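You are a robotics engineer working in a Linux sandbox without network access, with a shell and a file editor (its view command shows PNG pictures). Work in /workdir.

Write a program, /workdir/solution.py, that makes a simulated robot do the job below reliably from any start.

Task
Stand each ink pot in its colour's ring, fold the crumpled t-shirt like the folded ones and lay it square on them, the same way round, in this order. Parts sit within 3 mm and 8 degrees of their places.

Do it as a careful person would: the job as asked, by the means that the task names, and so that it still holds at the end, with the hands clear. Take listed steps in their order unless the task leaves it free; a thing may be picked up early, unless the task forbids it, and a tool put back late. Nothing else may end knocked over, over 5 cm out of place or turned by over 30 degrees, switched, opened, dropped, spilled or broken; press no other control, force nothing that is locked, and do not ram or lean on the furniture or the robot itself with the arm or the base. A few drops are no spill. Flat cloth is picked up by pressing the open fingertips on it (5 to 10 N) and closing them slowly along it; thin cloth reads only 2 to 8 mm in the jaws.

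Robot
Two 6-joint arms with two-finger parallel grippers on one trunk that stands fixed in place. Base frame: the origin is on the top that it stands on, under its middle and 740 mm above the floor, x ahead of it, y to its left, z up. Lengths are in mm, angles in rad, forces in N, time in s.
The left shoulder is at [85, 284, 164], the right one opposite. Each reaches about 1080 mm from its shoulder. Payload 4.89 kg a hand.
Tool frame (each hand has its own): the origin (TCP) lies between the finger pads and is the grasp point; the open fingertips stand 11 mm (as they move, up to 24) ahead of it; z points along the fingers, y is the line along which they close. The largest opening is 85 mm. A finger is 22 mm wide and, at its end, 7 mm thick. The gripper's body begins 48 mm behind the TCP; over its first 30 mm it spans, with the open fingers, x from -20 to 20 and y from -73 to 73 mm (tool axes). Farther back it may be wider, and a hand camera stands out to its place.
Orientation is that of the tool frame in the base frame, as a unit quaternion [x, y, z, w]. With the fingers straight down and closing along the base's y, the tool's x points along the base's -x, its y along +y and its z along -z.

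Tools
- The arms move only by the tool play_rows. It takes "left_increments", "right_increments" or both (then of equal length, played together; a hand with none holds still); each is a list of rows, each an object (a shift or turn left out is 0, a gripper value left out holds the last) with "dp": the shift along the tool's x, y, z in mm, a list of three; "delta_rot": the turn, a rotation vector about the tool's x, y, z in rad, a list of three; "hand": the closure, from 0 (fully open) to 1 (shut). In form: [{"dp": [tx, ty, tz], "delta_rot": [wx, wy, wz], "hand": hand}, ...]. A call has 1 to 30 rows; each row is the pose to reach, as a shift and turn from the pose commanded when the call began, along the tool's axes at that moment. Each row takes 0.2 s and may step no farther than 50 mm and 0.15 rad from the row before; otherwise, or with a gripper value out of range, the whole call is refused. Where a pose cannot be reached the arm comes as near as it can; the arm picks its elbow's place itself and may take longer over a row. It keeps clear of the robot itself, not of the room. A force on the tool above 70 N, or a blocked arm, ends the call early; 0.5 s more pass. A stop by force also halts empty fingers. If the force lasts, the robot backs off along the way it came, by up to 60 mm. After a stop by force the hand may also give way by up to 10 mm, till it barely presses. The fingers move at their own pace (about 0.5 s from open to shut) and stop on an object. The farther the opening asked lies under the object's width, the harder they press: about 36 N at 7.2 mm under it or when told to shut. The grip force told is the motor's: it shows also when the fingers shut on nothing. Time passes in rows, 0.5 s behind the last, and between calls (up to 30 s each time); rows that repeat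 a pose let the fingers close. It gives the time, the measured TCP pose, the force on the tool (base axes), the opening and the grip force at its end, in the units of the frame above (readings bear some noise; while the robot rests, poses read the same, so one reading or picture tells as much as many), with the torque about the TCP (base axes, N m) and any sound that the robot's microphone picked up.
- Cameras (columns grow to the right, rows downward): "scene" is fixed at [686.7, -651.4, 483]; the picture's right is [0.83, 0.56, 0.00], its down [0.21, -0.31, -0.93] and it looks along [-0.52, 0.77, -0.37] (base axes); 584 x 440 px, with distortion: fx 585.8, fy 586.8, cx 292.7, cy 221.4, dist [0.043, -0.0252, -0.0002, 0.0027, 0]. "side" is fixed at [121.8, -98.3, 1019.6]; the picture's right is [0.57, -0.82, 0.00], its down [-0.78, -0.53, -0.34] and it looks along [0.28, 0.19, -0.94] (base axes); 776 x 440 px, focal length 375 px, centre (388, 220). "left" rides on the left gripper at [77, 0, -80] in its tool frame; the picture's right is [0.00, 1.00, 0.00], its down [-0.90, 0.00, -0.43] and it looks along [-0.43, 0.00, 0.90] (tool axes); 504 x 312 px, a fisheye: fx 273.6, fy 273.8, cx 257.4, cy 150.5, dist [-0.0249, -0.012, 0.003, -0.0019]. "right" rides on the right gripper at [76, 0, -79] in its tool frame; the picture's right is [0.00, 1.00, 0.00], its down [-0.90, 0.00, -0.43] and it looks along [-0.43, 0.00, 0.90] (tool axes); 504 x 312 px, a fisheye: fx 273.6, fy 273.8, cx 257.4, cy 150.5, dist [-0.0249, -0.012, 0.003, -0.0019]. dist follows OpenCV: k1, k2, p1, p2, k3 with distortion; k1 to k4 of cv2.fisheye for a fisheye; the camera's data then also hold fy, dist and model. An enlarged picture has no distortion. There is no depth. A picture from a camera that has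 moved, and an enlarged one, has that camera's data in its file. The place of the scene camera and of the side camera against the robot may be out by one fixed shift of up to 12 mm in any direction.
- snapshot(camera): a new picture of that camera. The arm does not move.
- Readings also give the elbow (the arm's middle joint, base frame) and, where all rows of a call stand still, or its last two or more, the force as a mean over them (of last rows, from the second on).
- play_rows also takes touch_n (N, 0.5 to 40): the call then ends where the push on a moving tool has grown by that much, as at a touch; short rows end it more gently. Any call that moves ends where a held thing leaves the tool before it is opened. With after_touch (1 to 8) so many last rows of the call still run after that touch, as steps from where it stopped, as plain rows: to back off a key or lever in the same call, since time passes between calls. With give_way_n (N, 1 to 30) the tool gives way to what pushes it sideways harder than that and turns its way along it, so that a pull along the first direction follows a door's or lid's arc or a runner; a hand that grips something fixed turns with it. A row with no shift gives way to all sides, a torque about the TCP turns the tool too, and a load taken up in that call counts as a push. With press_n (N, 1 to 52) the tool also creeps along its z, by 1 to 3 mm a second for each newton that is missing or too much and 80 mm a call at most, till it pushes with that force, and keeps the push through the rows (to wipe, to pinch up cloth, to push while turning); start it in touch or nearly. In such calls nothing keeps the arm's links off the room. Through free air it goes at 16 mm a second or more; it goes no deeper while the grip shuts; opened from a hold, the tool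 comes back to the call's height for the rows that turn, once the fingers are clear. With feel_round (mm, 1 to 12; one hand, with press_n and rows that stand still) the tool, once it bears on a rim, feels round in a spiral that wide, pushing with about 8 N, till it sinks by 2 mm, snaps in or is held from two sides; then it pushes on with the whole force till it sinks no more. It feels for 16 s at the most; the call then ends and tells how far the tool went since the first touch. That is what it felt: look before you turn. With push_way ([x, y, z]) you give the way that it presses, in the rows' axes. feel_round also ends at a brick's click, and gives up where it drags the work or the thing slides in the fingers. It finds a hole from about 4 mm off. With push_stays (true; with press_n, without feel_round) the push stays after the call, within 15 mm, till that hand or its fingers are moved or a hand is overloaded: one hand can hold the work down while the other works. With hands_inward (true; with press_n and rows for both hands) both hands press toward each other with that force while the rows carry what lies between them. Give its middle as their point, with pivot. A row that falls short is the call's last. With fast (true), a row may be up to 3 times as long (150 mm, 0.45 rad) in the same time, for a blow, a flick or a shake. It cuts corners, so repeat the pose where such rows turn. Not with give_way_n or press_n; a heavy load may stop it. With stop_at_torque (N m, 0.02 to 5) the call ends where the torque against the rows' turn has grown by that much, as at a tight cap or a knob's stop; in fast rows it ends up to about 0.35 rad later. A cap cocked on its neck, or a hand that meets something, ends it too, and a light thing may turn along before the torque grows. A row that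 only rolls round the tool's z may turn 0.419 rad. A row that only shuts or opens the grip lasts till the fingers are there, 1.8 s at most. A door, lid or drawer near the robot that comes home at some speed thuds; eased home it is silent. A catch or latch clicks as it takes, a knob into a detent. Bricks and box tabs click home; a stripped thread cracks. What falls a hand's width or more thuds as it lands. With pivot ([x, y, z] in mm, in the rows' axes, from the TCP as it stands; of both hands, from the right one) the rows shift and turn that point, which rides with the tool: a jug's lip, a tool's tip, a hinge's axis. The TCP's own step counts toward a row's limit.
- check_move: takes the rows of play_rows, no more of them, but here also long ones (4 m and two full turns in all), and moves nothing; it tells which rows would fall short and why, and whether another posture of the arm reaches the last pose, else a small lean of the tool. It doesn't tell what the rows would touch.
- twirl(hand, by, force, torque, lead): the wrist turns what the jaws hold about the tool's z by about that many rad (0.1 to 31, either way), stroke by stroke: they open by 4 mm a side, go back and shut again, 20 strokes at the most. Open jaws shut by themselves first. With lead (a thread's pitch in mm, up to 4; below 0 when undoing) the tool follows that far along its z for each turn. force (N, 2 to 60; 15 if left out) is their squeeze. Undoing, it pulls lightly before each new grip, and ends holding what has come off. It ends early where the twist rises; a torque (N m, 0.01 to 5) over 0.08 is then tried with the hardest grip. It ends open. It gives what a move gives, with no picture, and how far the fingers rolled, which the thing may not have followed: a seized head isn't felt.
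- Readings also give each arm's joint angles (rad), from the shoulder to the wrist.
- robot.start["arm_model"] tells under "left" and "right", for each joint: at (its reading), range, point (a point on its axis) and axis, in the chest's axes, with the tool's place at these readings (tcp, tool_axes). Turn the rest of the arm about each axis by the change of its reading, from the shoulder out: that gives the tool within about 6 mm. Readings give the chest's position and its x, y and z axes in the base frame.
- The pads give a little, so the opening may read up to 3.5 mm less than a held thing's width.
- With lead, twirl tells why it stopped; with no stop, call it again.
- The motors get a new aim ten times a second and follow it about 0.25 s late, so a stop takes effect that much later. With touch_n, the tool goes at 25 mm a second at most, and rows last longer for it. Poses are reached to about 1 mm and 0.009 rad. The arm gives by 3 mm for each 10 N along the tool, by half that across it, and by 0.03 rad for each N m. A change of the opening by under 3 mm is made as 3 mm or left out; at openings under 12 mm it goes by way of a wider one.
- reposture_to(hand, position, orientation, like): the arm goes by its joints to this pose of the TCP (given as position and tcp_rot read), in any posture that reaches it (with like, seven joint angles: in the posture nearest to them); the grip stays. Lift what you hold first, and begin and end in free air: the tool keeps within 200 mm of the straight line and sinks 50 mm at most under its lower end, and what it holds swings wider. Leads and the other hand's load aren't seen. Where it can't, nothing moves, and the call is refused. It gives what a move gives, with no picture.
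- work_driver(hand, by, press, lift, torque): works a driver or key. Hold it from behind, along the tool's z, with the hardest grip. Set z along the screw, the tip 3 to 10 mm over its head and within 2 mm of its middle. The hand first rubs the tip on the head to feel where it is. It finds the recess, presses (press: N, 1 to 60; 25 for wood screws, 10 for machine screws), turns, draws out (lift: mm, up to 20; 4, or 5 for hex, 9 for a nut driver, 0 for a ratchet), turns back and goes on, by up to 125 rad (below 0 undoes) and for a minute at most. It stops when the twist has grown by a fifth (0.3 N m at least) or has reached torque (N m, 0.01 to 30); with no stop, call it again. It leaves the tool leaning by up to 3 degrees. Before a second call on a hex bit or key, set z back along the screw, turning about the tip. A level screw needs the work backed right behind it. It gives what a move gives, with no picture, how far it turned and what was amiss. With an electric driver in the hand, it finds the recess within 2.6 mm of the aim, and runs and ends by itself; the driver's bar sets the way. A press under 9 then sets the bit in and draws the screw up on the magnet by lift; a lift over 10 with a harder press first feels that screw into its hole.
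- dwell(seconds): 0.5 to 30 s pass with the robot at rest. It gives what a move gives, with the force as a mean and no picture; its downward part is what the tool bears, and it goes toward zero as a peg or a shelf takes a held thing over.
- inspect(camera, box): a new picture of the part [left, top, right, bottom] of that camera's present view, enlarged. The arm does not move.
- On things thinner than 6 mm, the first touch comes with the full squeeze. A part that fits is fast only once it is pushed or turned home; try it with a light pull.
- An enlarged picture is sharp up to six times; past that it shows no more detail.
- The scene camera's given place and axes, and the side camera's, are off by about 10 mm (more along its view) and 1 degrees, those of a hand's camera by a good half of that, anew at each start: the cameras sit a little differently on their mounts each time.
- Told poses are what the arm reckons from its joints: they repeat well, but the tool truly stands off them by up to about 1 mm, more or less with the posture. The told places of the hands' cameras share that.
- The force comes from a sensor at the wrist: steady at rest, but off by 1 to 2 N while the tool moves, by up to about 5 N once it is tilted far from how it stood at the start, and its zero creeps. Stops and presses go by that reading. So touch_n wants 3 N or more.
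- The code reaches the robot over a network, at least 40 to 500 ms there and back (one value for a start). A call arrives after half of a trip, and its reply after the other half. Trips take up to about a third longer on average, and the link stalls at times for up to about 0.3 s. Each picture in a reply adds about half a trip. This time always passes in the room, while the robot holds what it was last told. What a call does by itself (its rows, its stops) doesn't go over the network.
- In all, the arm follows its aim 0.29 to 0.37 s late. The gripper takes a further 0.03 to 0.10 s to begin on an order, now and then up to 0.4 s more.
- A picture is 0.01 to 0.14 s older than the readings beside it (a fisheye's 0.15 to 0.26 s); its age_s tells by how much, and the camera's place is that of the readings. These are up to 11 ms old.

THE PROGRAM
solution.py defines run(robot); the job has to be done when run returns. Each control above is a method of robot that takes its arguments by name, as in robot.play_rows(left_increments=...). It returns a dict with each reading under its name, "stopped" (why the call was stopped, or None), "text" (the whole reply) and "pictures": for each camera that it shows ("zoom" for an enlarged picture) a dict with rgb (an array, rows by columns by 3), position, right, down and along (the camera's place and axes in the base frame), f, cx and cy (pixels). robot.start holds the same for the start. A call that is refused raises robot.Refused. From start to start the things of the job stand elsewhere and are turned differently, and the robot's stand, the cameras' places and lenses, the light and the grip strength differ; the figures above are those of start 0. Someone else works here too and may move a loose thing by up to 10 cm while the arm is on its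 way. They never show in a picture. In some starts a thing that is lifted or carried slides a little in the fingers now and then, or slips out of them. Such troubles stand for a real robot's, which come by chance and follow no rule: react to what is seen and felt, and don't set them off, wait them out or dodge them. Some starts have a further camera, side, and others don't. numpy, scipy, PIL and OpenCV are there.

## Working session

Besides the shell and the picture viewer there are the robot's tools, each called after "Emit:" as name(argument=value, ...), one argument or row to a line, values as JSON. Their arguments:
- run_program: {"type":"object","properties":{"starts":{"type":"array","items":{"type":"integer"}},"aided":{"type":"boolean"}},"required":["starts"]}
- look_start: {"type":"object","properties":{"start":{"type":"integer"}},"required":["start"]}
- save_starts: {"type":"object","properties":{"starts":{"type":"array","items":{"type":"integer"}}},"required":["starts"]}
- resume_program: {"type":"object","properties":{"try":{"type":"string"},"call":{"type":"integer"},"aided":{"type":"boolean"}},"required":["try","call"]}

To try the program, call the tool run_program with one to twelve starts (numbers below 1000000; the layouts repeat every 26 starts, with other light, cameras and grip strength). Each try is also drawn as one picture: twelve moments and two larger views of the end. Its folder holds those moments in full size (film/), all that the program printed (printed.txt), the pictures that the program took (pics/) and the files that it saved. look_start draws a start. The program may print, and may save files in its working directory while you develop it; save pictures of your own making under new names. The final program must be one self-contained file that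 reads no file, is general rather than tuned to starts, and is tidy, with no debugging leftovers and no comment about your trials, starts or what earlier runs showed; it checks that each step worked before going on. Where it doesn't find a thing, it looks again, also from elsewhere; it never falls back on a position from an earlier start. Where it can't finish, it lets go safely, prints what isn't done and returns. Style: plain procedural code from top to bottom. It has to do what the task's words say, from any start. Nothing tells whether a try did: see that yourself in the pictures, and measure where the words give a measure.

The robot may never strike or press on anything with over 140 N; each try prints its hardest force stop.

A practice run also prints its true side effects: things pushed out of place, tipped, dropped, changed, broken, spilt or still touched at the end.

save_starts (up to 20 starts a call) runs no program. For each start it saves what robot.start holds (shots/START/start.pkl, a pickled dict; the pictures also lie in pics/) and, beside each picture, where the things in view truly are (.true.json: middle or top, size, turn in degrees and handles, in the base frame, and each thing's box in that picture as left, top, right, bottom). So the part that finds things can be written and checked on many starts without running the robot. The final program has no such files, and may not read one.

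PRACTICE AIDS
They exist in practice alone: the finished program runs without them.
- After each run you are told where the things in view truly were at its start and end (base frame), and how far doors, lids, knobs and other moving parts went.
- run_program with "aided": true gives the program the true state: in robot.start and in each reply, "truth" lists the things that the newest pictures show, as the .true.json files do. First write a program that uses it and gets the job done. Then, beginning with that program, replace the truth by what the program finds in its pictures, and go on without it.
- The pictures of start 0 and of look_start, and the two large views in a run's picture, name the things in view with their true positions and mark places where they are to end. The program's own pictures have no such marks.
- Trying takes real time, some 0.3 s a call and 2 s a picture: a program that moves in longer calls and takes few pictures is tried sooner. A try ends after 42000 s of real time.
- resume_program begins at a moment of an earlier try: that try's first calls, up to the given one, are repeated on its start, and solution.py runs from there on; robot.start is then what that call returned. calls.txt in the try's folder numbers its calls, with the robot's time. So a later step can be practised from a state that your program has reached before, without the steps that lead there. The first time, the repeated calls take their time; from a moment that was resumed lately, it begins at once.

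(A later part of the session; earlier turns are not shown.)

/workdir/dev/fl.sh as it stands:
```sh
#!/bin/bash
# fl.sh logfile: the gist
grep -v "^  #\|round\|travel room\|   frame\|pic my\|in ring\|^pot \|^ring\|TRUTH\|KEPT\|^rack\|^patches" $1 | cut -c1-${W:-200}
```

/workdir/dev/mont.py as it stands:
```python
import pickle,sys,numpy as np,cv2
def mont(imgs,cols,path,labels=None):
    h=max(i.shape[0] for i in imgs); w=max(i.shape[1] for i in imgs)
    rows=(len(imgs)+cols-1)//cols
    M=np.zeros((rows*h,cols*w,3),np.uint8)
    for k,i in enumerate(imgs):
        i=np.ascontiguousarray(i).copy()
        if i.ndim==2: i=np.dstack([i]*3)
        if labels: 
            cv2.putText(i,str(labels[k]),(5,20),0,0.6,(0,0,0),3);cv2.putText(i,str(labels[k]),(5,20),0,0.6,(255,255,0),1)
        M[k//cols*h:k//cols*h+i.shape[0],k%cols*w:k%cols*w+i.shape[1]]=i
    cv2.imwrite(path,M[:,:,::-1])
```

View /workdir/runs/032_start34/film.png

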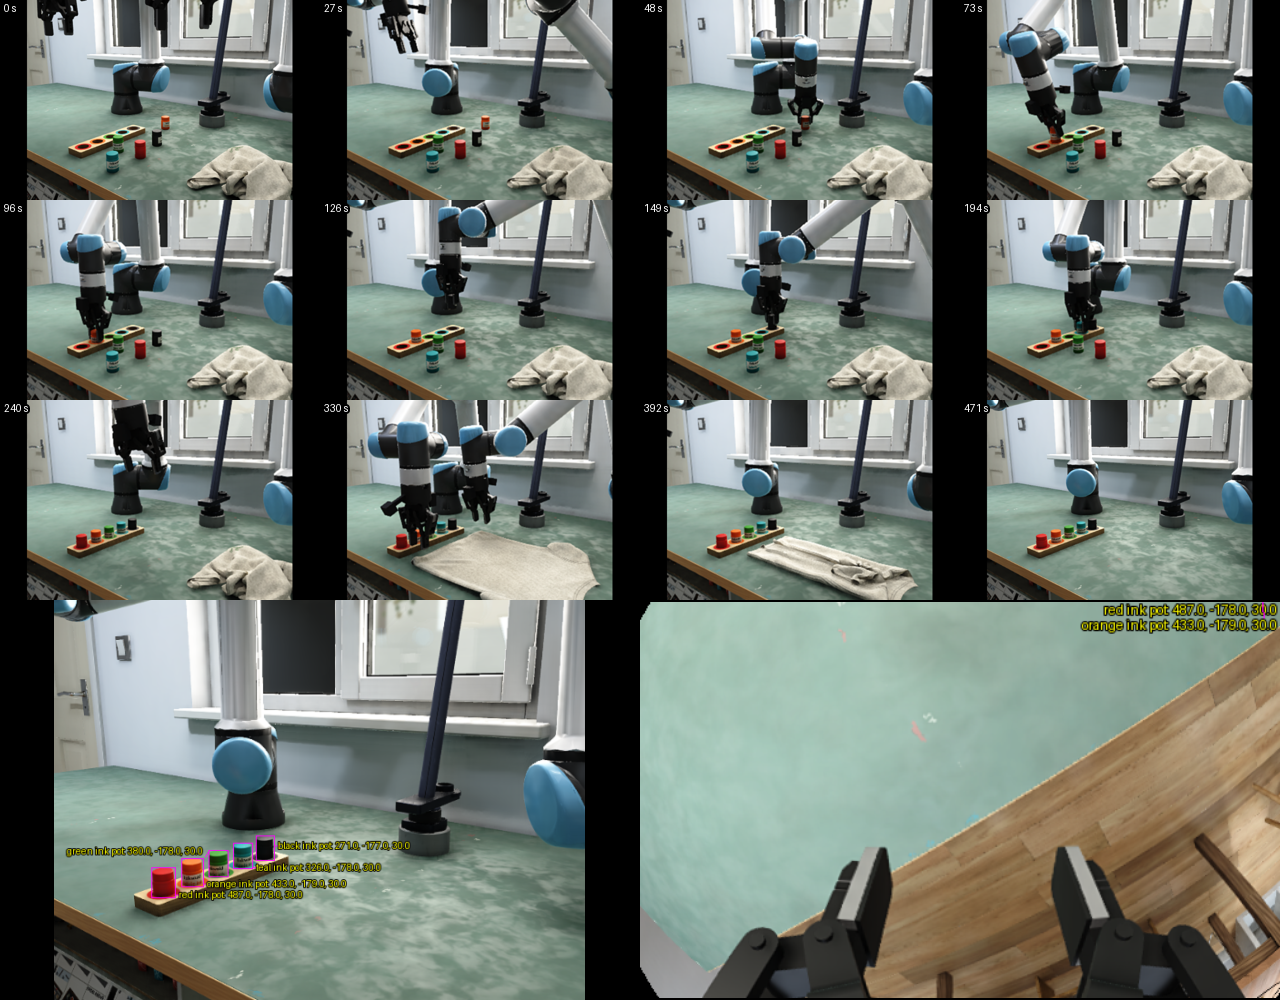

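```bash
cd /workdir && W=230 dev/fl.sh runs/032_start34/log.txt; tail -12 runs/032_start34/log.txt | cut -c1-260
```

```text
edges [[0.5, 572.6], [90.5, 820.8]] walls [[180.0, 235.0], [90.5, 820.8]]
edges [[0.0, 572.0], [90.0, 820.0]] walls [[180.0, 235.0], [90.0, 820.0]]
mount right [0.6, -1.2, 1.9] [0.7, -9.6, 0.1] rms x10 0.6 [5, 5, 4]
mount left [-4.9, 1.8, -1.7] [-1.7, 2.9, 1.1] rms x10 0.8 [5, 4, 4]
colours x10 [[0.0, -0.0], [-10.0, 0.1], [-6.1, -8.0], [4.8, -8.8], [9.9, -1.2]] pots {0: [303.7, -36.0], 1: [508.7, -17.5], 2: [416.8, -94.8], 3: [157.2, -113.3], 4: [405.3, -15.2]}
   bears [0.0, -0.2, 6.8] [-30.0, 180.0, 10.0] at [-26.5, -3.2]
   bears [-1.2, -0.4, 6.1] [-50.0, 110.0, -40.0] at [-9.8, -5.4]
   bears [1.0, 0.0, -0.2] [20.0, 150.0, 0.0] at [960.0, -100.0]
   bears [1.1, -0.5, 0.5] [70.0, 140.0, -20.0] at [-372.4, 182.0]
   bears [1.1, -0.1, 0.0] [10.0, 170.0, 0.0] at [-inf, inf]
   bears [-3.0, 1.0, 7.1] [70.0, 210.0, 0.0] at [-11.8, 3.9]
   bears [-3.6, -2.1, 6.1] [30.0, 220.0, -50.0] at [-11.3, 19.4]
   bears [-2.7, -1.5, 5.1] [140.0, 130.0, -30.0] at [-3.3, 39.8]
   bears [-1.1, 0.4, 5.4] [110.0, -140.0, -10.0] at [34.5, 17.3]
   bears [-1.2, -0.9, 0.3] [220.0, -100.0, 0.0] at [501.3, 859.3]
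   bears [-1.4, 2.0, 4.9] [110.0, -120.0, -10.0] at [36.5, 5.3]
   bears [0.8, 2.9, 5.1] [100.0, -150.0, 20.0] at [22.8, -4.3]
   bears [1.6, 2.1, 4.9] [160.0, -70.0, -20.0] at [0.6, 14.7]
   bears [-1.0, -0.2, 5.5] [160.0, -40.0, -10.0] at [14.9, 30.6]
   bears [0.3, -0.4, 0.0] [60.0, 40.0, 0.0] at [-inf, inf]
   bears [0.0, -0.7, 0.0] [10.0, 100.0, -10.0] at [-inf, inf]
   bears [-3.0, -0.4, 5.6] [-80.0, 40.0, -10.0] at [15.4, -11.3]
look left 0.0 [364.7, 100.0]
pile [364.4, 615.0, 0.9] [217.0, 181.1] scoops [-2.3, 10.0] votes x10 -24.3
look left 0.0 [418.3, 100.0]
BEST [482.8, [370.0, 125.0, 90.0]] of 546
BEST [173.4, [400.0, 125.0, 0.0]] of 1594
plan 12.6 {'left': [[318, 382, 26, -8, -6], [520, 328, 36, 0, 0]], 'right': [[426, 187, 24, 0, 0], [520, -78, 36, 0, 0]]}
   moved? 0.0 of 8104.5
look left 2.7 [962.6, 92.3]
look left 3.3 [970.6, 100.0]
plan 88.3 {'left': [[276, 261, 27, 1, 30], [237, -70, 40, -10, 0]], 'right': [[268, -1, 26, 0, 10], [507, -70, 38, 0, 0]]}
   moved? 0.0 of 3723.8
look left 2.9 [1397.4, 96.6]
look left 3.1 [1401.3, 100.0]
frame [371.8, 342.2, 89.7] hem -434.2 tips [[-0.3, 51.3], [0.3, -52.4]] edges [[-142.9, 125.6], [-194.2, 198.8], [-160.1, 165.4], [-160.6, 160.4], [-158.0, 154.0]]
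   flat? hem -434.2 edges [[-158.1, -157.9, -159.3, -159.1, -160.5, -160.3, -160.2], [154.0, 155.6, 158.8, 160.4, 162.0, 163.7, 165.3]] printed 0.0
holds [[-420.7, 150.9], [-108.1, 200.3]]
plan 28.3 {'right': [[233, -78, 24, 0, 0], [296, -78, 38, 0, 0]], 'left': [[185, 222, 27, 0, 30], [344, 230, 40, 0, 10]]}
   moved? 0.0 of 3924.0
look left 2.9 [1098.3, 96.4]
look left 3.1 [1103.8, 100.0]
frame [362.5, 337.6, 89.1] hem -439.5 tips [[-0.3, 51.7], [0.3, -51.7]] edges [[-149.2, 87.9], [-196.8, 89.8], [-164.2, 89.4], [-164.6, 89.0], [-163.3, 90.3]]
holds [[-414.9, 162.0], [-86.9, 199.1]]
plan 0.0 {'right': [[504, -80, 24, 0, 0], [420, -78, 38, 0, 0]], 'left': [[546, 248, 24, 0, 0], [389, 250, 38, 0, 0]]}
   moved? 0.0 of 5847.8
look left 2.9 [752.5, 100.0]
frame [380.5, 338.3, 90.2] hem -438.7 tips [[0.1, 50.6], [-0.1, -50.5]] edges [[-76.6, 86.9], [-77.9, 90.1], [-79.1, 94.9], [-81.8, 96.7], [-83.0, 95.5]]
look left 0.0 [365.7, 100.0]
pile [364.6, 614.8, 0.9] [217.1, 182.4] scoops [-0.9, 9.9] votes x10 -22.6
frame [379.8, 338.3, 89.0] hem -440.3 tips [[-0.9, 49.8], [0.9, -51.2]] edges [[-78.2, 83.9], [-80.7, 87.4], [-83.9, 90.1], [-88.6, 90.0], [-91.7, 86.9]]
plan 43.4 {'left': [[299, -72, 29, 19, 0], [309, 295, 46, 9, 28]], 'right': [[443, -74, 29, -10, 0], [449, 305, 50, -10, 0]]}
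   moved? 0.0 of 7233.8
look left 2.0 [366.0, 100.0]
packet [-216.9, -90.6] [9.8, 101.9]
plan 123.8 {'left': [[298, 153, 32, 10, -1], [452, 682, 86, 0, 0]], 'right': [[442, 140, 32, -19, 2], [454, 533, 87, -1, 40]]}
   moved? 0.0 of 10305.0
GAVE UP row 1 steps farther than a row can; nothing moved
   moved? 0.0 of 10305.0
  #196 t=440.8 real=3339 rows=2  l:[299, 154, 44] e=1 F=[0.6, -0.2, 0.9]  w=48.3 r:[442, 140, 45] e=0 F=[1.3, 0.1, -0.9]  w=47.9  
  #197 t=447.4 real=3564 rows=5 {'press_n': 7.0} l:[301, 152, 35] e=10 F=[0.0, -0.1, 6.7] [0.03, 0.02, 0.03] w=8.0 r:[437, 140, 31] e=14 F=[3.2, -1.3, 6.3] [0.12, 0.18, 0.02] w=8.0  
  #198 t=454.2 real=3807 rows=35  l:[315, 680, 211] e=3 F=[-1.0, -1.7, 0.4]  w=6.8 r:[320, 534, 207] e=5 F=[2.2, 0.7, -1.9]  w=7.6  
  #199 t=456.2 real=3898 rows=35  l:[452, 682, 86] e=1 F=[-0.9, -2.0, 1.3]  w=6.8 r:[455, 533, 87] e=0 F=[2.1, 1.5, 0.2]  w=7.6  
  #200 t=458.1 real=3963 rows=1  l:[453, 682, 86] e=1 F=[-0.4, -0.4, 0.2]  w=48.3 r:[455, 533, 87] e=0 F=[3.1, -0.9, 0.2]  w=47.5  
  #201 t=459.2 real=3998 rows=1  l:[453, 682, 121] e=0 F=[0.0, -0.8, -0.1]  w=48.6 r:[454, 533, 122] e=0 F=[2.9, -0.5, 0.2]  w=47.5  
   travel room 37.9
  #202 t=467.0 real=4033 rows=31  l:[415, 618, 275] e=0 F=[0.0, -0.8, -0.6]  w=85.1 r:[469, -701, 253] e=5 F=[1.8, 0.5, -0.7]  w=47.5  
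GAVE UP row 1 steps farther than a row can; nothing moved
  #203 t=469.6 real=4043 rows=1  l:[415, 618, 275] e=0 F=[0.3, -1.0, -0.2]  w=60.4 r:[469, -701, 253] e=0 F=[1.8, 0.2, -0.5]  w=59.7  
  #204 t=470.7 real=4047 rows=1  l:[415, 618, 275] e=0 F=[0.2, -0.9, -0.3]  w=60.4 r:[469, -701, 253] e=0 F=[1.6, 0.2, -0.4]  w=59.7  
```

```bash
cd /workdir && W=230 dev/fl.sh runs/032_start29/log.txt; W=230 dev/fl.sh runs/032_start35/log.txt | head -20
```

```text
edges [[0.5, 521.8], [90.5, 682.1]] walls [[180.0, 235.0], [90.5, 682.1]]
mount right [-5.9, -1.9, 6.2] [-2.3, 3.4, -0.2] rms x10 0.7 [5, 5, 4]
mount left [-2.9, -10.0, 0.4] [-9.1, -0.3, 0.3] rms x10 1.8 [5, 4, 4]
colours x10 [[9.9, -1.7], [4.2, -9.1], [-5.9, -8.1], [-10.0, 0.2], [0.0, -0.0]] pots {0: [134.1, -289.8], 1: [213.1, -75.6], 2: [211.4, -232.7], 3: [407.8, -150.1], 4: [261.2, -156.9]}
   bears [0.3, -0.1, -0.1] [10.0, 40.0, 10.0] at [526.0, -142.0]
look left 0.0 [370.0, 97.3]
pile [312.8, 465.3, 180.0] [217.5, 183.0] scoops [10.5, 0.0] votes x10 22.3
look left 0.0 [422.7, 100.0]
BEST [505.2, [310.0, 35.0, -90.0]] of 251
BEST [214.2, [355.0, 20.0, 0.0]] of 899
plan 43.4 {'left': [[307, 161, 24, 0, 0], [475, 223, 36, 0, 0]], 'right': [[378, -52, 24, 0, 0], [475, -183, 36, 0, 0]]}
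   moved? 0.0 of 8966.2
look left 2.4 [966.8, 100.0]
plan 90.6 {'left': [[222, 151, 26, 0, 10], [447, 230, 38, 0, 0]], 'right': [[215, -92, 24, 0, 0], [180, 218, 37, -17, 28]]}
   moved? 0.0 of 9276.8
look left 3.2 [1396.2, 96.4]
look left 3.8 [1401.3, 100.0]
frame [309.2, -179.8, -90.7] hem -434.3 tips [[0.8, 50.0], [-0.8, -52.0]] edges [[-143.3, 134.2], [-181.5, 195.0], [-160.3, 169.8], [-160.1, 162.5], [-159.7, 152.4]]
   flat? hem -434.3 edges [[-159.8, -159.4, -160.5, -160.1, -161.2, -160.8, -162.0], [152.3, 155.7, 159.1, 162.5, 164.4, 167.7, 168.1]] printed 0.0
holds [[-415.9, 152.1], [-106.7, 196.5]]
plan 0.0 {'left': [[453, 234, 24, 0, 0], [389, 235, 38, 0, 0]], 'right': [[493, -75, 24, 0, 0], [343, -73, 38, 0, 0]]}
   moved? 0.0 of 8102.2
look left 3.2 [1129.7, 98.4]
frame [319.4, -178.7, -90.7] hem -439.5 tips [[0.2, 51.5], [-0.2, -51.5]] edges [[-147.0, 96.0], [-176.3, 96.8], [-161.1, 100.0], [-159.3, 104.7], [-159.0, 103.6]]
holds [[-417.6, 157.8], [-69.8, 170.0]]
plan 54.8 {'left': [[181, 228, 27, 0, 30], [262, 236, 39, -15, 10]], 'right': [[164, -103, 26, 0, -10], [263, -104, 40, 0, -10]]}
   moved? 0.0 of 4128.8
look left 2.4 [837.7, 100.0]
frame [310.4, -177.7, -89.6] hem -438.3 tips [[1.0, 50.8], [-1.0, -50.7]] edges [[-89.5, 96.5], [-101.2, 98.3], [-87.1, 101.9], [-86.6, 111.5], [-86.1, 106.0]]
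look left 0.0 [369.7, 100.0]
pile [313.6, 467.5, 0.9] [218.3, 181.3] scoops [-2.1, 9.6] votes x10 -23.8
frame [311.1, -177.7, -91.5] hem -438.2 tips [[-0.6, 49.9], [0.6, -51.6]] edges [[-91.7, 94.5], [-105.2, 94.5], [-94.1, 95.0], [-96.7, 101.5], [-98.9, 93.2]]
plan 88.4 {'right': [[404, 229, 28, -40, 1], [386, -149, 50, -18, 15]], 'left': [[264, 233, 29, -19, 0], [246, -133, 47, 0, -15]]}
   moved? 0.0 of 6018.8
look left 4.1 [415.1, 100.0]
packet [-225.3, -113.9] [-4.1, 102.3]
plan 112.0 {'left': [[389, 23, 32, -19, 0], [408, 535, 85, -15, 0]], 'right': [[244, 25, 32, 10, 0], [410, 391, 87, -15, 29]]}
   moved? 0.0 of 11259.0
look left 0.6 [470.0, 99.2]
end [-118.4, -127.4] [120.2, 105.7] [109.1, 90.7]
GAVE UP the folded t-shirt does not lie square on the pile
edges [[135.0, 404.5], [-45.0, 427.1]] walls [[180.0, 235.0], [135.0, 404.5]]
edges [[135.0, 404.5], [-45.0, 427.1]] walls [[180.0, 235.0], [135.0, 404.5]]
edges [[46.0, 1074.9], [136.0, 389.9], [-44.0, 427.4]] walls [[180.0, 235.0], [46.0, 1074.9], [136.0, 389.9]]
edges [[45.0, 1074.8], [135.0, 401.6], [-45.0, 429.9]] walls [[180.0, 235.0], [45.0, 1074.8], [135.0, 401.6]]
mount right [-1.6, -0.3, 0.1] [-4.0, -5.9, -1.1] rms x10 1.1 [5, 4, 4]
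mount left [-11.9, -6.0, 2.7] [0.8, -1.3, -0.7] rms x10 0.8 [4]
colours x10 [[9.8, -1.8], [4.8, -8.8], [-5.7, -8.2], [-10.0, 0.3], [0.0, -0.0]] pots {0: [374.3, 36.9], 1: [162.5, 129.7], 2: [310.6, -90.1], 3: [434.3, -22.4], 4: [291.6, -24.1]}
GAVE UP 5 of the ink pots could not be stood in their rings
```

```bash
cd /workdir && export OMP_NUM_THREADS=1; ls runs/032_start29/my | grep -v pkl | tail -32; ls runs/032_start34/my | grep -v pkl | tail -12; cat dev/m.py
```

```text
020_ring.png
021_pot.png
022_pot.png
023_ring.png
024_check.png
025_pile.png
025_pile_o.jpg
026_heap.png
026_heap_o.jpg
027_heap.png
028_hang.png
029_swung.png
029_swung_o.jpg
030_swung.png
031_flat.png
031_flat_o.jpg
032_flat.png
032_flat_o.jpg
033_side.png
034_side.png
034_side_o.jpg
035_side.png
036_side.png
036_side_o.jpg
037_pile.png
037_pile_o.jpg
038_half.png
039_half.png
039_half_o.jpg
040_packet.png
041_end.png
041_end_o.jpg
045_side_o.jpg
046_side.png
046_side_o.jpg
047_side.png
048_side.png
048_side_o.jpg
049_pile.png
049_pile_o.jpg
050_half.png
051_half.png
051_half_o.jpg
052_packet.png
#!/usr/bin/env python3
"m.py out cols files..."
import sys,cv2,os
sys.path.insert(0,'/workdir/dev')
from mont import mont
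sc=float(os.environ.get('SC',1))
fs=sys.argv[3:]
ims=[cv2.imread(f)[:,:,::-1] for f in fs]
if sc!=1: ims=[cv2.resize(i,None,fx=sc,fy=sc,interpolation=cv2.INTER_AREA) for i in ims]
mont(ims,int(sys.argv[2]),'/workdir/view/'+sys.argv[1]+'.png',[os.path.basename(f)[:-4] for f in fs])
```

```bash
cd /workdir && sed -n 1,75p runs/032_start35/log.txt | cut -c1-210
```

```text
   travel room 92.0
  #1 t=1.9 real=5 rows=6  l:[405, 400, 485] e=1 F=[-0.5, 0.5, 0.4]  w=85.1 r:[375, -180, 485] e=0 F=[2.2, 1.3, 0.7]  w=85.1  
  pic my/001_survey call 2
  pic my/002_survey call 3
rack [1.0, [208.0, -120.0, 132.0]]
patches [[-0.6, 413.7, 132.2, np.False_, 209.4], [-0.9, 613.2, 1085.7, np.False_, 264.3], [-0.7, 703.1, 472.4, np.False_, 156.8]]
edges [[135.0, 404.5], [-45.0, 427.1]] walls [[180.0, 235.0], [135.0, 404.5]]
rack [1.0, [208.0, -120.0, 132.0]]
patches [[-0.6, 413.7, 132.2, np.False_, 209.4], [-0.9, 613.2, 1085.7, np.False_, 264.3], [-0.7, 703.1, 472.4, np.False_, 156.8]]
edges [[135.0, 404.5], [-45.0, 427.1]] walls [[180.0, 235.0], [135.0, 404.5]]
   travel room 81.7
  #4 t=10.0 real=36 rows=14  l:[671, 471, 459] e=3 F=[-0.8, -0.5, 0.9]  w=85.1 r:[428, -727, 258] e=3 F=[1.3, 0.1, 0.0]  w=85.1  
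  pic my/003_survey call 5
rack [1.0, [208.0, -120.0, 132.0]]
patches [[-0.7, 463.5, 132.1, np.False_, 390.2], [-0.9, 759.1, 471.2, np.True_, 407.4]]
edges [[46.0, 1074.9], [136.0, 389.9], [-44.0, 427.4]] walls [[180.0, 235.0], [46.0, 1074.9], [136.0, 389.9]]
   travel room 52.5
  #6 t=18.1 real=59 rows=21  l:[512, 583, 260] e=1 F=[0.4, -0.6, 0.0]  w=85.1 r:[446, 106, 462] e=1 F=[0.2, 0.4, 1.1]  w=85.1  
  pic my/004_survey call 7
rack [1.0, [208.0, -120.0, 132.0]]
patches [[-0.8, 478.0, 126.3, np.True_, 390.7], [-0.9, 759.1, 471.2, np.True_, 407.4]]
edges [[45.0, 1074.8], [135.0, 401.6], [-45.0, 429.9]] walls [[180.0, 235.0], [45.0, 1074.8], [135.0, 401.6]]
   travel room 38.1
  #8 t=23.0 real=75 rows=7  l:[511, 585, 260] e=1 F=[-0.3, 0.3, 0.6]  w=85.1 r:[233, -70, 305] e=1 F=[1.5, 0.6, 0.8]  w=85.1  
  pic my/005_rackr call 9
   round [290.9, -191.1] grow -6.4 share 100.0
   round [252.3, -152.5] grow -2.1 share 100.0
   round [213.9, -114.0] grow -5.3 share 100.0
   round [175.5, -75.7] grow -6.8 share 100.0
   round [137.4, -37.4] grow -6.6 share 100.0
   travel room 27.6
  #10 t=30.3 real=94 rows=41  l:[510, 584, 260] e=1 F=[-0.5, 0.8, 1.3]  w=85.1 r:[493, -296, 192] e=0 F=[-0.5, 0.5, 0.3]  w=85.1  
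  #11 t=33.2 real=103 rows=41  l:[511, 584, 260] e=1 F=[-0.8, -0.5, 0.5]  w=85.1 r:[176, -73, 124] e=1 F=[0.0, -0.2, -0.1]  w=85.1  
  pic my/006_rackr call 12
   round [272.1, -185.8] grow -2.4 share 6.7
   round [255.4, -148.5] grow -0.5 share 81.7
   round [217.4, -110.0] grow -1.4 share 100.0
   round [179.2, -71.4] grow -2.6 share 100.0
   round [141.2, -32.9] grow -2.4 share 100.0
   travel room 29.5
  #13 t=37.8 real=115 rows=18  l:[511, 584, 261] e=1 F=[-1.1, 0.3, 0.7]  w=85.1 r:[273, -117, 124] e=0 F=[0.4, 1.8, -0.7]  w=85.1  
  pic my/007_rackr call 14
   round [287.0, -185.7] grow -3.8 share 73.3
   round [248.6, -147.1] grow 0.1 share 100.0
   round [210.3, -108.7] grow -1.1 share 100.0
   round [172.0, -70.2] grow -1.8 share 93.3
   round [152.4, -37.0] grow -8.3 share 8.3
mount right [-1.6, -0.3, 0.1] [-4.0, -5.9, -1.1] rms x10 1.1 [5, 4, 4]
   travel room 33.1
  #15 t=42.7 real=129 rows=18  l:[241, -13, 92] e=3 F=[-1.8, 1.2, 2.6]  w=85.1 r:[431, -727, 262] e=4 F=[0.4, 0.7, 0.3]  w=85.1  
  pic my/008_rackl call 16
   round [276.0, -170.0] grow -14.7 share 100.0
   round [238.4, -132.3] grow -9.3 share 100.0
   round [201.1, -95.0] grow -10.2 share 100.0
   round [163.6, -57.5] grow -10.9 share 80.0
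   round [158.4, -54.9] grow -15.9 share 36.7
mount left [-11.9, -6.0, 2.7] [0.8, -1.3, -0.7] rms x10 0.8 [4]
   round [374.3, 36.9] grow -17.7 share 88.3
   round [422.6, -202.3] grow -23.4 share 45.0
   round [543.9, -77.6] grow -13.3 share 30.0
   round [310.6, -90.1] grow -8.1 share 95.0
   round [-123.7, 292.1] grow 3.6 share 20.0
   round [311.6, 228.2] grow 21.6 share 18.3
   round [291.6, -24.1] grow -6.1 share 81.7
   round [434.3, -22.4] grow -9.6 share 86.7
   round [162.5, 129.7] grow -8.3 share 66.7
colours x10 [[9.8, -1.8], [4.8, -8.8], [-5.7, -8.2], [-10.0, 0.3], [0.0, -0.0]] pots {0: [374.3, 36.9], 1: [162.5, 129.7], 2: [310.6, -90.1], 3: [434.3, -22.4], 4: [291.6, -24.1]}
pot plan [[51.5, 'r', -18.0, True], [53.0, 'r', 18.0, True], [77.8, 'r', 32.0, True]]
   travel room 29.4
  #17 t=50.3 real=150 rows=25  l:[510, 585, 260] e=2 F=[-0.5, 0.0, 0.2]  w=85.1 r:[160, 129, 125] e=3 F=[0.8, -0.1, 0.0]  w=48.1  
  pic my/009_pot call 18
   round [162.2, 127.9] grow -3.9 share 98.3
pot 1 [162.2, 127.9] truth [-0.2, 0.1]
  #19 t=52.1 real=157 rows=4  r:[163, 128, 81] e=1 F=[1.3, 0.7, 1.0]  w=48.1  
  pic my/010_pot call 20
```

```bash
cd /workdir && export OMP_NUM_THREADS=1; sed -n 75,130p runs/032_start35/log.txt | cut -c1-260; R=runs/032_start29/my; SC=0.75 python3 dev/m.py a 3 $R/032_flat.png $R/034_side.png $R/036_side.png $R/039_half.png $R/040_packet.png $R/041_end.png
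```

```text
  pic my/010_pot call 20
   round [180.9, 113.2] grow -23.1 share 68.3
pot 1 [180.9, 113.2] truth [-18.9, 14.8]
  #21 t=53.2 real=162 rows=1  r:[163, 128, 126] e=1 F=[0.7, 0.8, -1.0]  w=48.1  
pot plan [[49.6, 'r', -18.0, True], [49.7, 'r', 18.0, True], [76.1, 'r', 32.0, True]]
   travel room 30.3
  #22 t=54.7 real=166 rows=3  l:[512, 584, 260] e=1 F=[-0.1, 0.0, 0.5]  w=85.1 r:[182, 113, 125] e=1 F=[-1.2, 0.7, -0.4]  w=48.1  
  pic my/011_pot call 23
   round [169.6, 121.5] grow 4.6 share 28.3
   round [161.9, 128.2] grow -5.1 share 100.0
pot 1 [161.9, 128.2] truth [0.1, -0.2]
  #24 t=55.9 real=170 rows=1  r:[181, 113, 125] e=1 F=[-1.1, 0.7, -0.4]  w=48.1  
pot plan [[51.5, 'r', -18.0, True], [53.0, 'r', 18.0, True], [77.8, 'r', 32.0, True]]
   travel room 29.4
  #25 t=57.3 real=174 rows=3  l:[510, 584, 259] e=1 F=[-0.3, 0.7, 0.4]  w=85.1 r:[161, 129, 126] e=1 F=[0.8, -0.2, 1.0]  w=48.1  
  pic my/012_pot call 26
   round [162.3, 127.7] grow -3.9 share 100.0
pot 1 [162.3, 127.7] truth [-0.3, 0.3]
  #27 t=59.0 real=179 rows=4  r:[162, 128, 82] e=0 F=[0.9, 0.3, 1.1]  w=48.1  
  pic my/013_pot call 28
   round [180.9, 113.2] grow -22.7 share 83.3
pot 1 [180.9, 113.2] truth [-18.9, 14.8]
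  #29 t=60.3 real=185 rows=1  r:[162, 128, 126] e=1 F=[0.5, 1.0, 0.1]  w=48.1  
pot plan [[49.6, 'r', -18.0, True], [49.7, 'r', 18.0, True], [76.1, 'r', 32.0, True]]
   travel room 30.3
  #30 t=61.8 real=189 rows=3  l:[512, 584, 260] e=1 F=[-0.1, 0.0, -0.5]  w=85.1 r:[182, 112, 125] e=1 F=[-0.3, 0.9, -0.2]  w=48.1  
  pic my/014_pot call 31
   round [170.2, 121.5] grow 2.1 share 25.0
   round [161.9, 128.3] grow -5.3 share 100.0
pot 1 [161.9, 128.3] truth [0.1, -0.3]
  #32 t=63.0 real=194 rows=1  r:[181, 112, 125] e=0 F=[-0.2, 0.8, 0.0]  w=48.1  
pot plan [[51.5, 'r', -18.0, True], [53.0, 'r', 18.0, True], [77.8, 'r', 32.0, True]]
   travel room 29.4
  #33 t=64.4 real=199 rows=3  l:[510, 584, 260] e=1 F=[-0.6, 0.3, 0.3]  w=85.1 r:[162, 129, 125] e=1 F=[-0.2, -0.3, 0.3]  w=48.1  
  pic my/015_pot call 34
   round [162.0, 127.3] grow -3.4 share 98.3
pot 1 [162.0, 127.3] truth [-0.0, 0.7]
  #35 t=66.2 real=205 rows=4  r:[162, 127, 82] e=1 F=[0.5, 0.3, 1.1]  w=48.1  
  pic my/016_pot call 36
   round [180.9, 112.8] grow -23.4 share 73.3
pot 1 [180.9, 112.8] truth [-18.9, 15.2]
  #37 t=67.3 real=209 rows=1  r:[163, 127, 125] e=1 F=[1.1, 0.4, -0.3]  w=48.1  
pot plan [[49.6, 'r', -18.0, True], [49.6, 'r', 18.0, True], [76.1, 'r', 32.0, True]]
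   travel room 30.4
  #38 t=68.7 real=215 rows=3  l:[512, 584, 259] e=1 F=[-0.2, 0.0, 0.5]  w=85.1 r:[181, 113, 125] e=0 F=[-0.2, 0.6, -0.2]  w=48.1  
  pic my/017_pot call 39
   round [167.1, 124.9] grow 6.3 share 18.3
   round [162.1, 127.9] grow -5.0 share 100.0
pot 1 [162.1, 127.9] truth [-0.1, 0.1]
  #40 t=69.9 real=221 rows=1  r:[181, 113, 125] e=0 F=[0.1, 0.6, -0.6]  w=48.1  
pot plan [[51.4, 'r', -18.0, True], [52.9, 'r', 18.0, True], [77.8, 'r', 32.0, True]]
   travel room 29.5
  #41 t=71.3 real=226 rows=3  l:[511, 583, 260] e=1 F=[0.1, 0.2, 0.2]  w=85.1 r:[162, 127, 124] e=1 F=[0.6, -0.1, 1.2]  w=48.1  
  pic my/018_pot call 42
   round [162.1, 127.7] grow -2.8 share 48.3
   round [161.8, 127.9] grow -4.5 share 100.0
```

View /workdir/view/a.png

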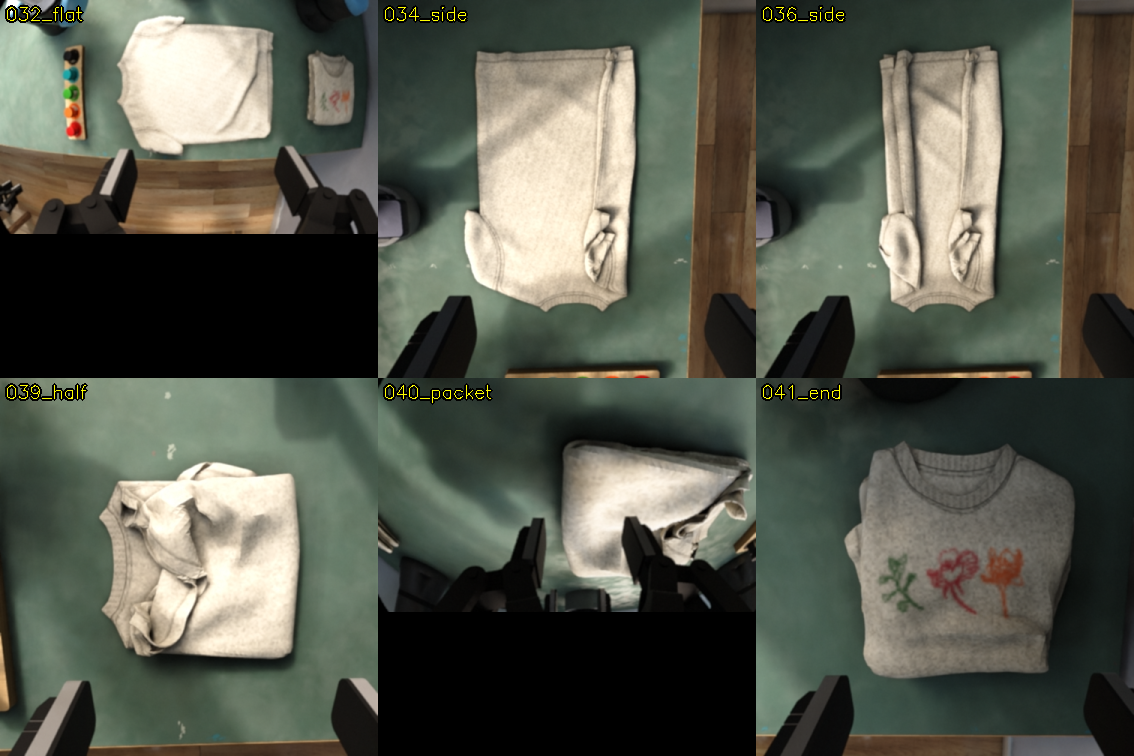

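```bash
cd /workdir && export OMP_NUM_THREADS=1; R=runs/032_start34/my; ls $R | grep png | tail -18 | tr '\n' ' '; Q=runs/030_start23/my; ls $Q | grep png | tail -18 | tr '\n' ' ';  cat src/70_tracks.py
```

```text
035_pile.png 036_heap.png 037_heap.png 038_hang.png 039_swung.png 040_swung.png 041_swung.png 042_flat.png 043_flat.png 044_side.png 045_side.png 046_side.png 047_side.png 048_side.png 049_pile.png 050_half.png 051_half.png 052_packet.png 033_search.png 034_check.png 035_check.png 036_pile.png 037_heap.png 038_heap.png 039_hang.png 040_swung.png 041_swung.png 042_flat.png 043_flat.png 044_side.png 045_side.png 046_side.png 047_side.png 048_packet.png 049_packet.png 050_end.png 

# ---------------------------------------------------------------- the fingertips' tracks, and where there is room for them

LENGTH, BODY, HEM, SLEEVE = 430., 157., 137., 203.    # the shirt's length and half width, and half the spans at which it is held
HOLD = 66.                           # a folded shirt is held this far to each side of its middle
# Waypoints (u, z). The shirt is swung so that its hem lands first; it is laid more slowly once it hangs from the hem.
SWING = [(110, 376), (0, 366), (-115, 346), (-115, 276), (-65, 191), (-5, 116), (55, 56), (100, 21), (120, 12)]
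SWUNG_HEM = -140.
LAY = [(70, 455), (255, 440), (265, 425), (185, 385), (-5, 195), (-195, 14)]


def abreast(F, waypoints, half, closing):
    """Waypoints (u, z) for two hands side by side, their fingers closing at this angle to u."""
    return [[np.r_[place(F, u, side * half, z), F[2] + closing] for side in (1, -1)] for u, z in waypoints]


def weave(pairs, spacing=90.):
    """Two tracks through pairs of waypoints, with further ones where the pair goes far or turns much."""
    pairs = np.array(pairs, float)
    middles, halves = pairs[:, :, :3].mean(1), (pairs[:, 0, :3] - pairs[:, 1, :3]) / 2
    turns = np.unwrap(np.degrees(np.arctan2(halves[:, 1], halves[:, 0])), period=360)
    twists = np.unwrap(pairs[:, :, 3] - turns[:, None], period=180, axis=0)
    states = np.c_[middles, np.hypot(halves[:, 0], halves[:, 1]), halves[:, 2], turns, twists]
    filled = [states[0]]
    for a, b in zip(states, states[1:]):
        count = int(np.ceil(max(np.linalg.norm(b[:3] - a[:3]) / spacing, abs(b[5] - a[5]) / 20, 0.1)))
        filled += [a + (b - a) * (n + 1) / count for n in range(count)]
    return [[np.r_[s[:3] + side * at(s[3] * direction(s[5]), s[4]), s[5] + s[6 + k]] for s in filled] for k, side in enumerate((1, -1))]


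def frame_between(left, right):
    return frame((np.asarray(left)[:2] + right[:2]) / 2, heading(np.asarray(left)[:2] - right[:2]) - 90)


def sleeve_tracks(pinches, F):
    """Lift by the sleeves, spread them, and swing the shirt down onto F."""
    start = frame_between(*pinches)
    pairs = [[np.r_[x, y, z, closing] for x, y, closing in pinches] for z in (0.5, 45)]
    return weave(pairs + abreast(start, [(20, 150)], 160, 90) + abreast(start, [(0, 360)], SLEEVE - 25, 90) + abreast(F, SWING, SLEEVE, 90))


def hem_tracks(corners, F):
    """Lift by the corners of the hem till the shirt hangs free, and lay it flat on F."""
    start = frame_between(*corners)
    half = distance(*corners) / 2 - 15
    return weave(abreast(start, [(14, 0.5)], half, 0) + abreast(start, [(20, 60)], (half + HEM) / 2, 0)
                 + abreast(start, [(20, 200), (40, 330), (80, 450)], HEM, 0) + abreast(F, LAY, HEM, 0))


def side_tracks(F, side, holds, line):
    """Fold one side over at `line` from the middle. holds: (u, distance of the edge from the middle) for each hand."""
    crease = line + 14                                          # the closing fingers draw the shirt this much toward them
    tracks = []
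    for u, edge in holds:
        reach = edge - 14 - crease
        arch = [(1, 0.5), (0.6, 0.5 * reach + 8), (0, 0.8 * reach + 10), (-0.6, 0.5 * reach + 14), (-0.95, 14)]
        tracks.append([np.r_[place(F, u, side * (crease + share * reach), z), F[2] + 90] for share, z in arch])
    return tracks


def half_tracks(F, hem, crease):
    """Fold the hem up onto the shoulders."""
    reach = crease - hem - 29
    arch = [(1, 3), (0.7, 0.45 * reach + 10), (0, 0.85 * reach + 10), (-0.7, 0.45 * reach + 25), (-0.95, 24)]
    return weave(abreast(F, [(crease - share * reach, z) for share, z in arch], HOLD, 0))


def packet_tracks(F, pile, half, top):
    """Lift the folded shirt by its fold, at the origin of F, and lay it on the pile so that its underside comes on top."""
    hang = 2 * half[0] - 20
    lift = [(20, 6), (20, 60), (40, 170), (70, top + hang + 35)]
    lay = [(half[0] + 15, top + hang + 35), (half[0] + 12, top + hang + 2), (half[0] - 25, top + hang - 25), (20 - half[0], top + 20)]
    return weave(abreast(F, lift, HOLD, 0) + abreast(frame(pile, pile[2] + 180), [(-u, z) for u, z in lay], HOLD, 0))


def free_frames(lies, sweeps):
    """Frames all over the top at which the points `lies` (u, half width) are on it, and nothing stands in the rectangles `sweeps`
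    (u from, u to, half width). Each comes with a cost for the margin that it lacks."""
    obstacles = [at(centre, radius) for centre, radius in ((FOOT['left'], 80), (FOOT['right'], 80), ((0, 0), 60), ((-80, 0), 45))]
    for F, half, _ in STATE['blocks']:
        obstacles += list(place(F, *np.meshgrid(*[np.linspace(-h, h, 6) for h in half]), 10.).reshape(-1, 3))
    obstacles = np.array(obstacles)
    grid = place(BASE, *np.meshgrid(np.arange(100, 800, 15), np.arange(-400, 601, 15))).reshape(-1, 3)[:, :2]
    frames = []
    for angle in range(-180, 180, 10):
        corners = np.array([place(frame((0, 0), angle), u, side * half)[:2] for u, half in lies for side in (1, -1)])
        margins = [on_table(grid[:, None] + corners).min(1)]
        for low, high, half in sweeps:
            swept = frame((low + high) / 2 * direction(angle), angle)
            margins.append((outside(obstacles[:, :2] - grid[:, None], swept, [(high - low) / 2, half]) - obstacles[:, 2]).min(1))
        frames += [(crowding(margin).sum(), frame(xy, angle)) for xy, margin in zip(grid, np.transpose(margins)) if margin.min() > 0]
    return frames


def strain(tracks):
    """A rough measure of how ill two tracks suit the arms."""
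    tracks = np.array(tracks)[:, ::2, :2]
    costs = []
    for hands in (HANDS, HANDS[::-1]):
        spans = np.linalg.norm(tracks - [[FOOT[hand][:2]] for hand in hands], axis=2)
        apart = (tracks[0] - tracks[1]) @ unit(FOOT[hands[0]][:2] - FOOT[hands[1]][:2])
        costs.append(np.mean(np.maximum(spans - 700, 0) ** 2 + 3 * np.maximum(370 - spans, 0) ** 2) + np.mean(np.maximum(60 - apart, 0) ** 2))
    return min(costs) + 3 * np.mean(np.maximum(260 - np.linalg.norm(tracks, axis=2), 0) ** 2)


def best_frame(frames, steps, tries):
    """The frame at which the arms can best follow all the tracks that steps(frame) gives: first among frames that lie well apart,
    then among the neighbours of the best."""
    best, tried = (1e9, None), []

    def apart(F, other):
        return distance(F, other) + 2.5 * abs(wrap(F[2] - other[2]))

    for spacing in (50, 20, 10):
        if spacing == 50:
            order = sorted(frames, key=lambda option: 20 * option[0] + sum(strain(tracks) for tracks in steps(option[1])))
        else:
            order = [] if best[1] is None else sorted(frames, key=lambda option: apart(option[1], best[1]))
        count = len(tried) + (tries if spacing == 50 else tries // 3)
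        for total, F in order:
            if len(tried) < count and all(apart(F, other) > spacing for other in tried):
                tried.append(F)
                for tracks in steps(F):
                    total += 2 * len(tracks[0]) + plan_grips(tracks, 12, best[0] - total)[0] if total < best[0] else 0
                log('   frame', F, total)  # DEV
                if total < best[0]:
                    best = total, F
    log('BEST', best, 'of', len(frames))  # DEV
    if best[1] is None:
        raise GiveUp('there is no place where both arms can work the t-shirt and bring it to the pile')
    return best[1]


def choose_places(pinches, pile, half, top):
    """Where to swing the shirt down, and where to lay it flat for folding."""
    def hem_of(F, u):
        return [place(F, u, side * (HEM + 15))[:2] for side in (1, -1)]

    def folding(F):
        holds = [(20 - LENGTH / 2, BODY - 5), (LENGTH / 2 - 105, BODY + 35)]
        return ([side_tracks(F, side, holds, half[1]) for side in (1, -1)]
                + [half_tracks(F, -LENGTH / 2, 0), packet_tracks(F, pile, half, top), hem_tracks(hem_of(F, SWUNG_HEM), F)])

    end = LENGTH / 2
    frames = free_frames([(-end, BODY + 10), (end - 90, SLEEVE - 12), (end, 70)], [(-end - 15, end + 55, BODY + 20), (30, end + 30, SLEEVE + 15)])
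    flat = best_frame(frames, folding, 48)
    frames = free_frames([(SWUNG_HEM - 20, BODY + 10), (130, SLEEVE - 10)], [(SWUNG_HEM - 50, 160, BODY + 25), (30, 160, SLEEVE + 20)])
    frames = [(cost, F) for cost, F in frames if abs(wrap(F[2] - flat[2])) < 100]
    return best_frame(frames, lambda F: [sleeve_tracks(pinches, F), hem_tracks(hem_of(F, SWUNG_HEM), flat)], 24), flat
```

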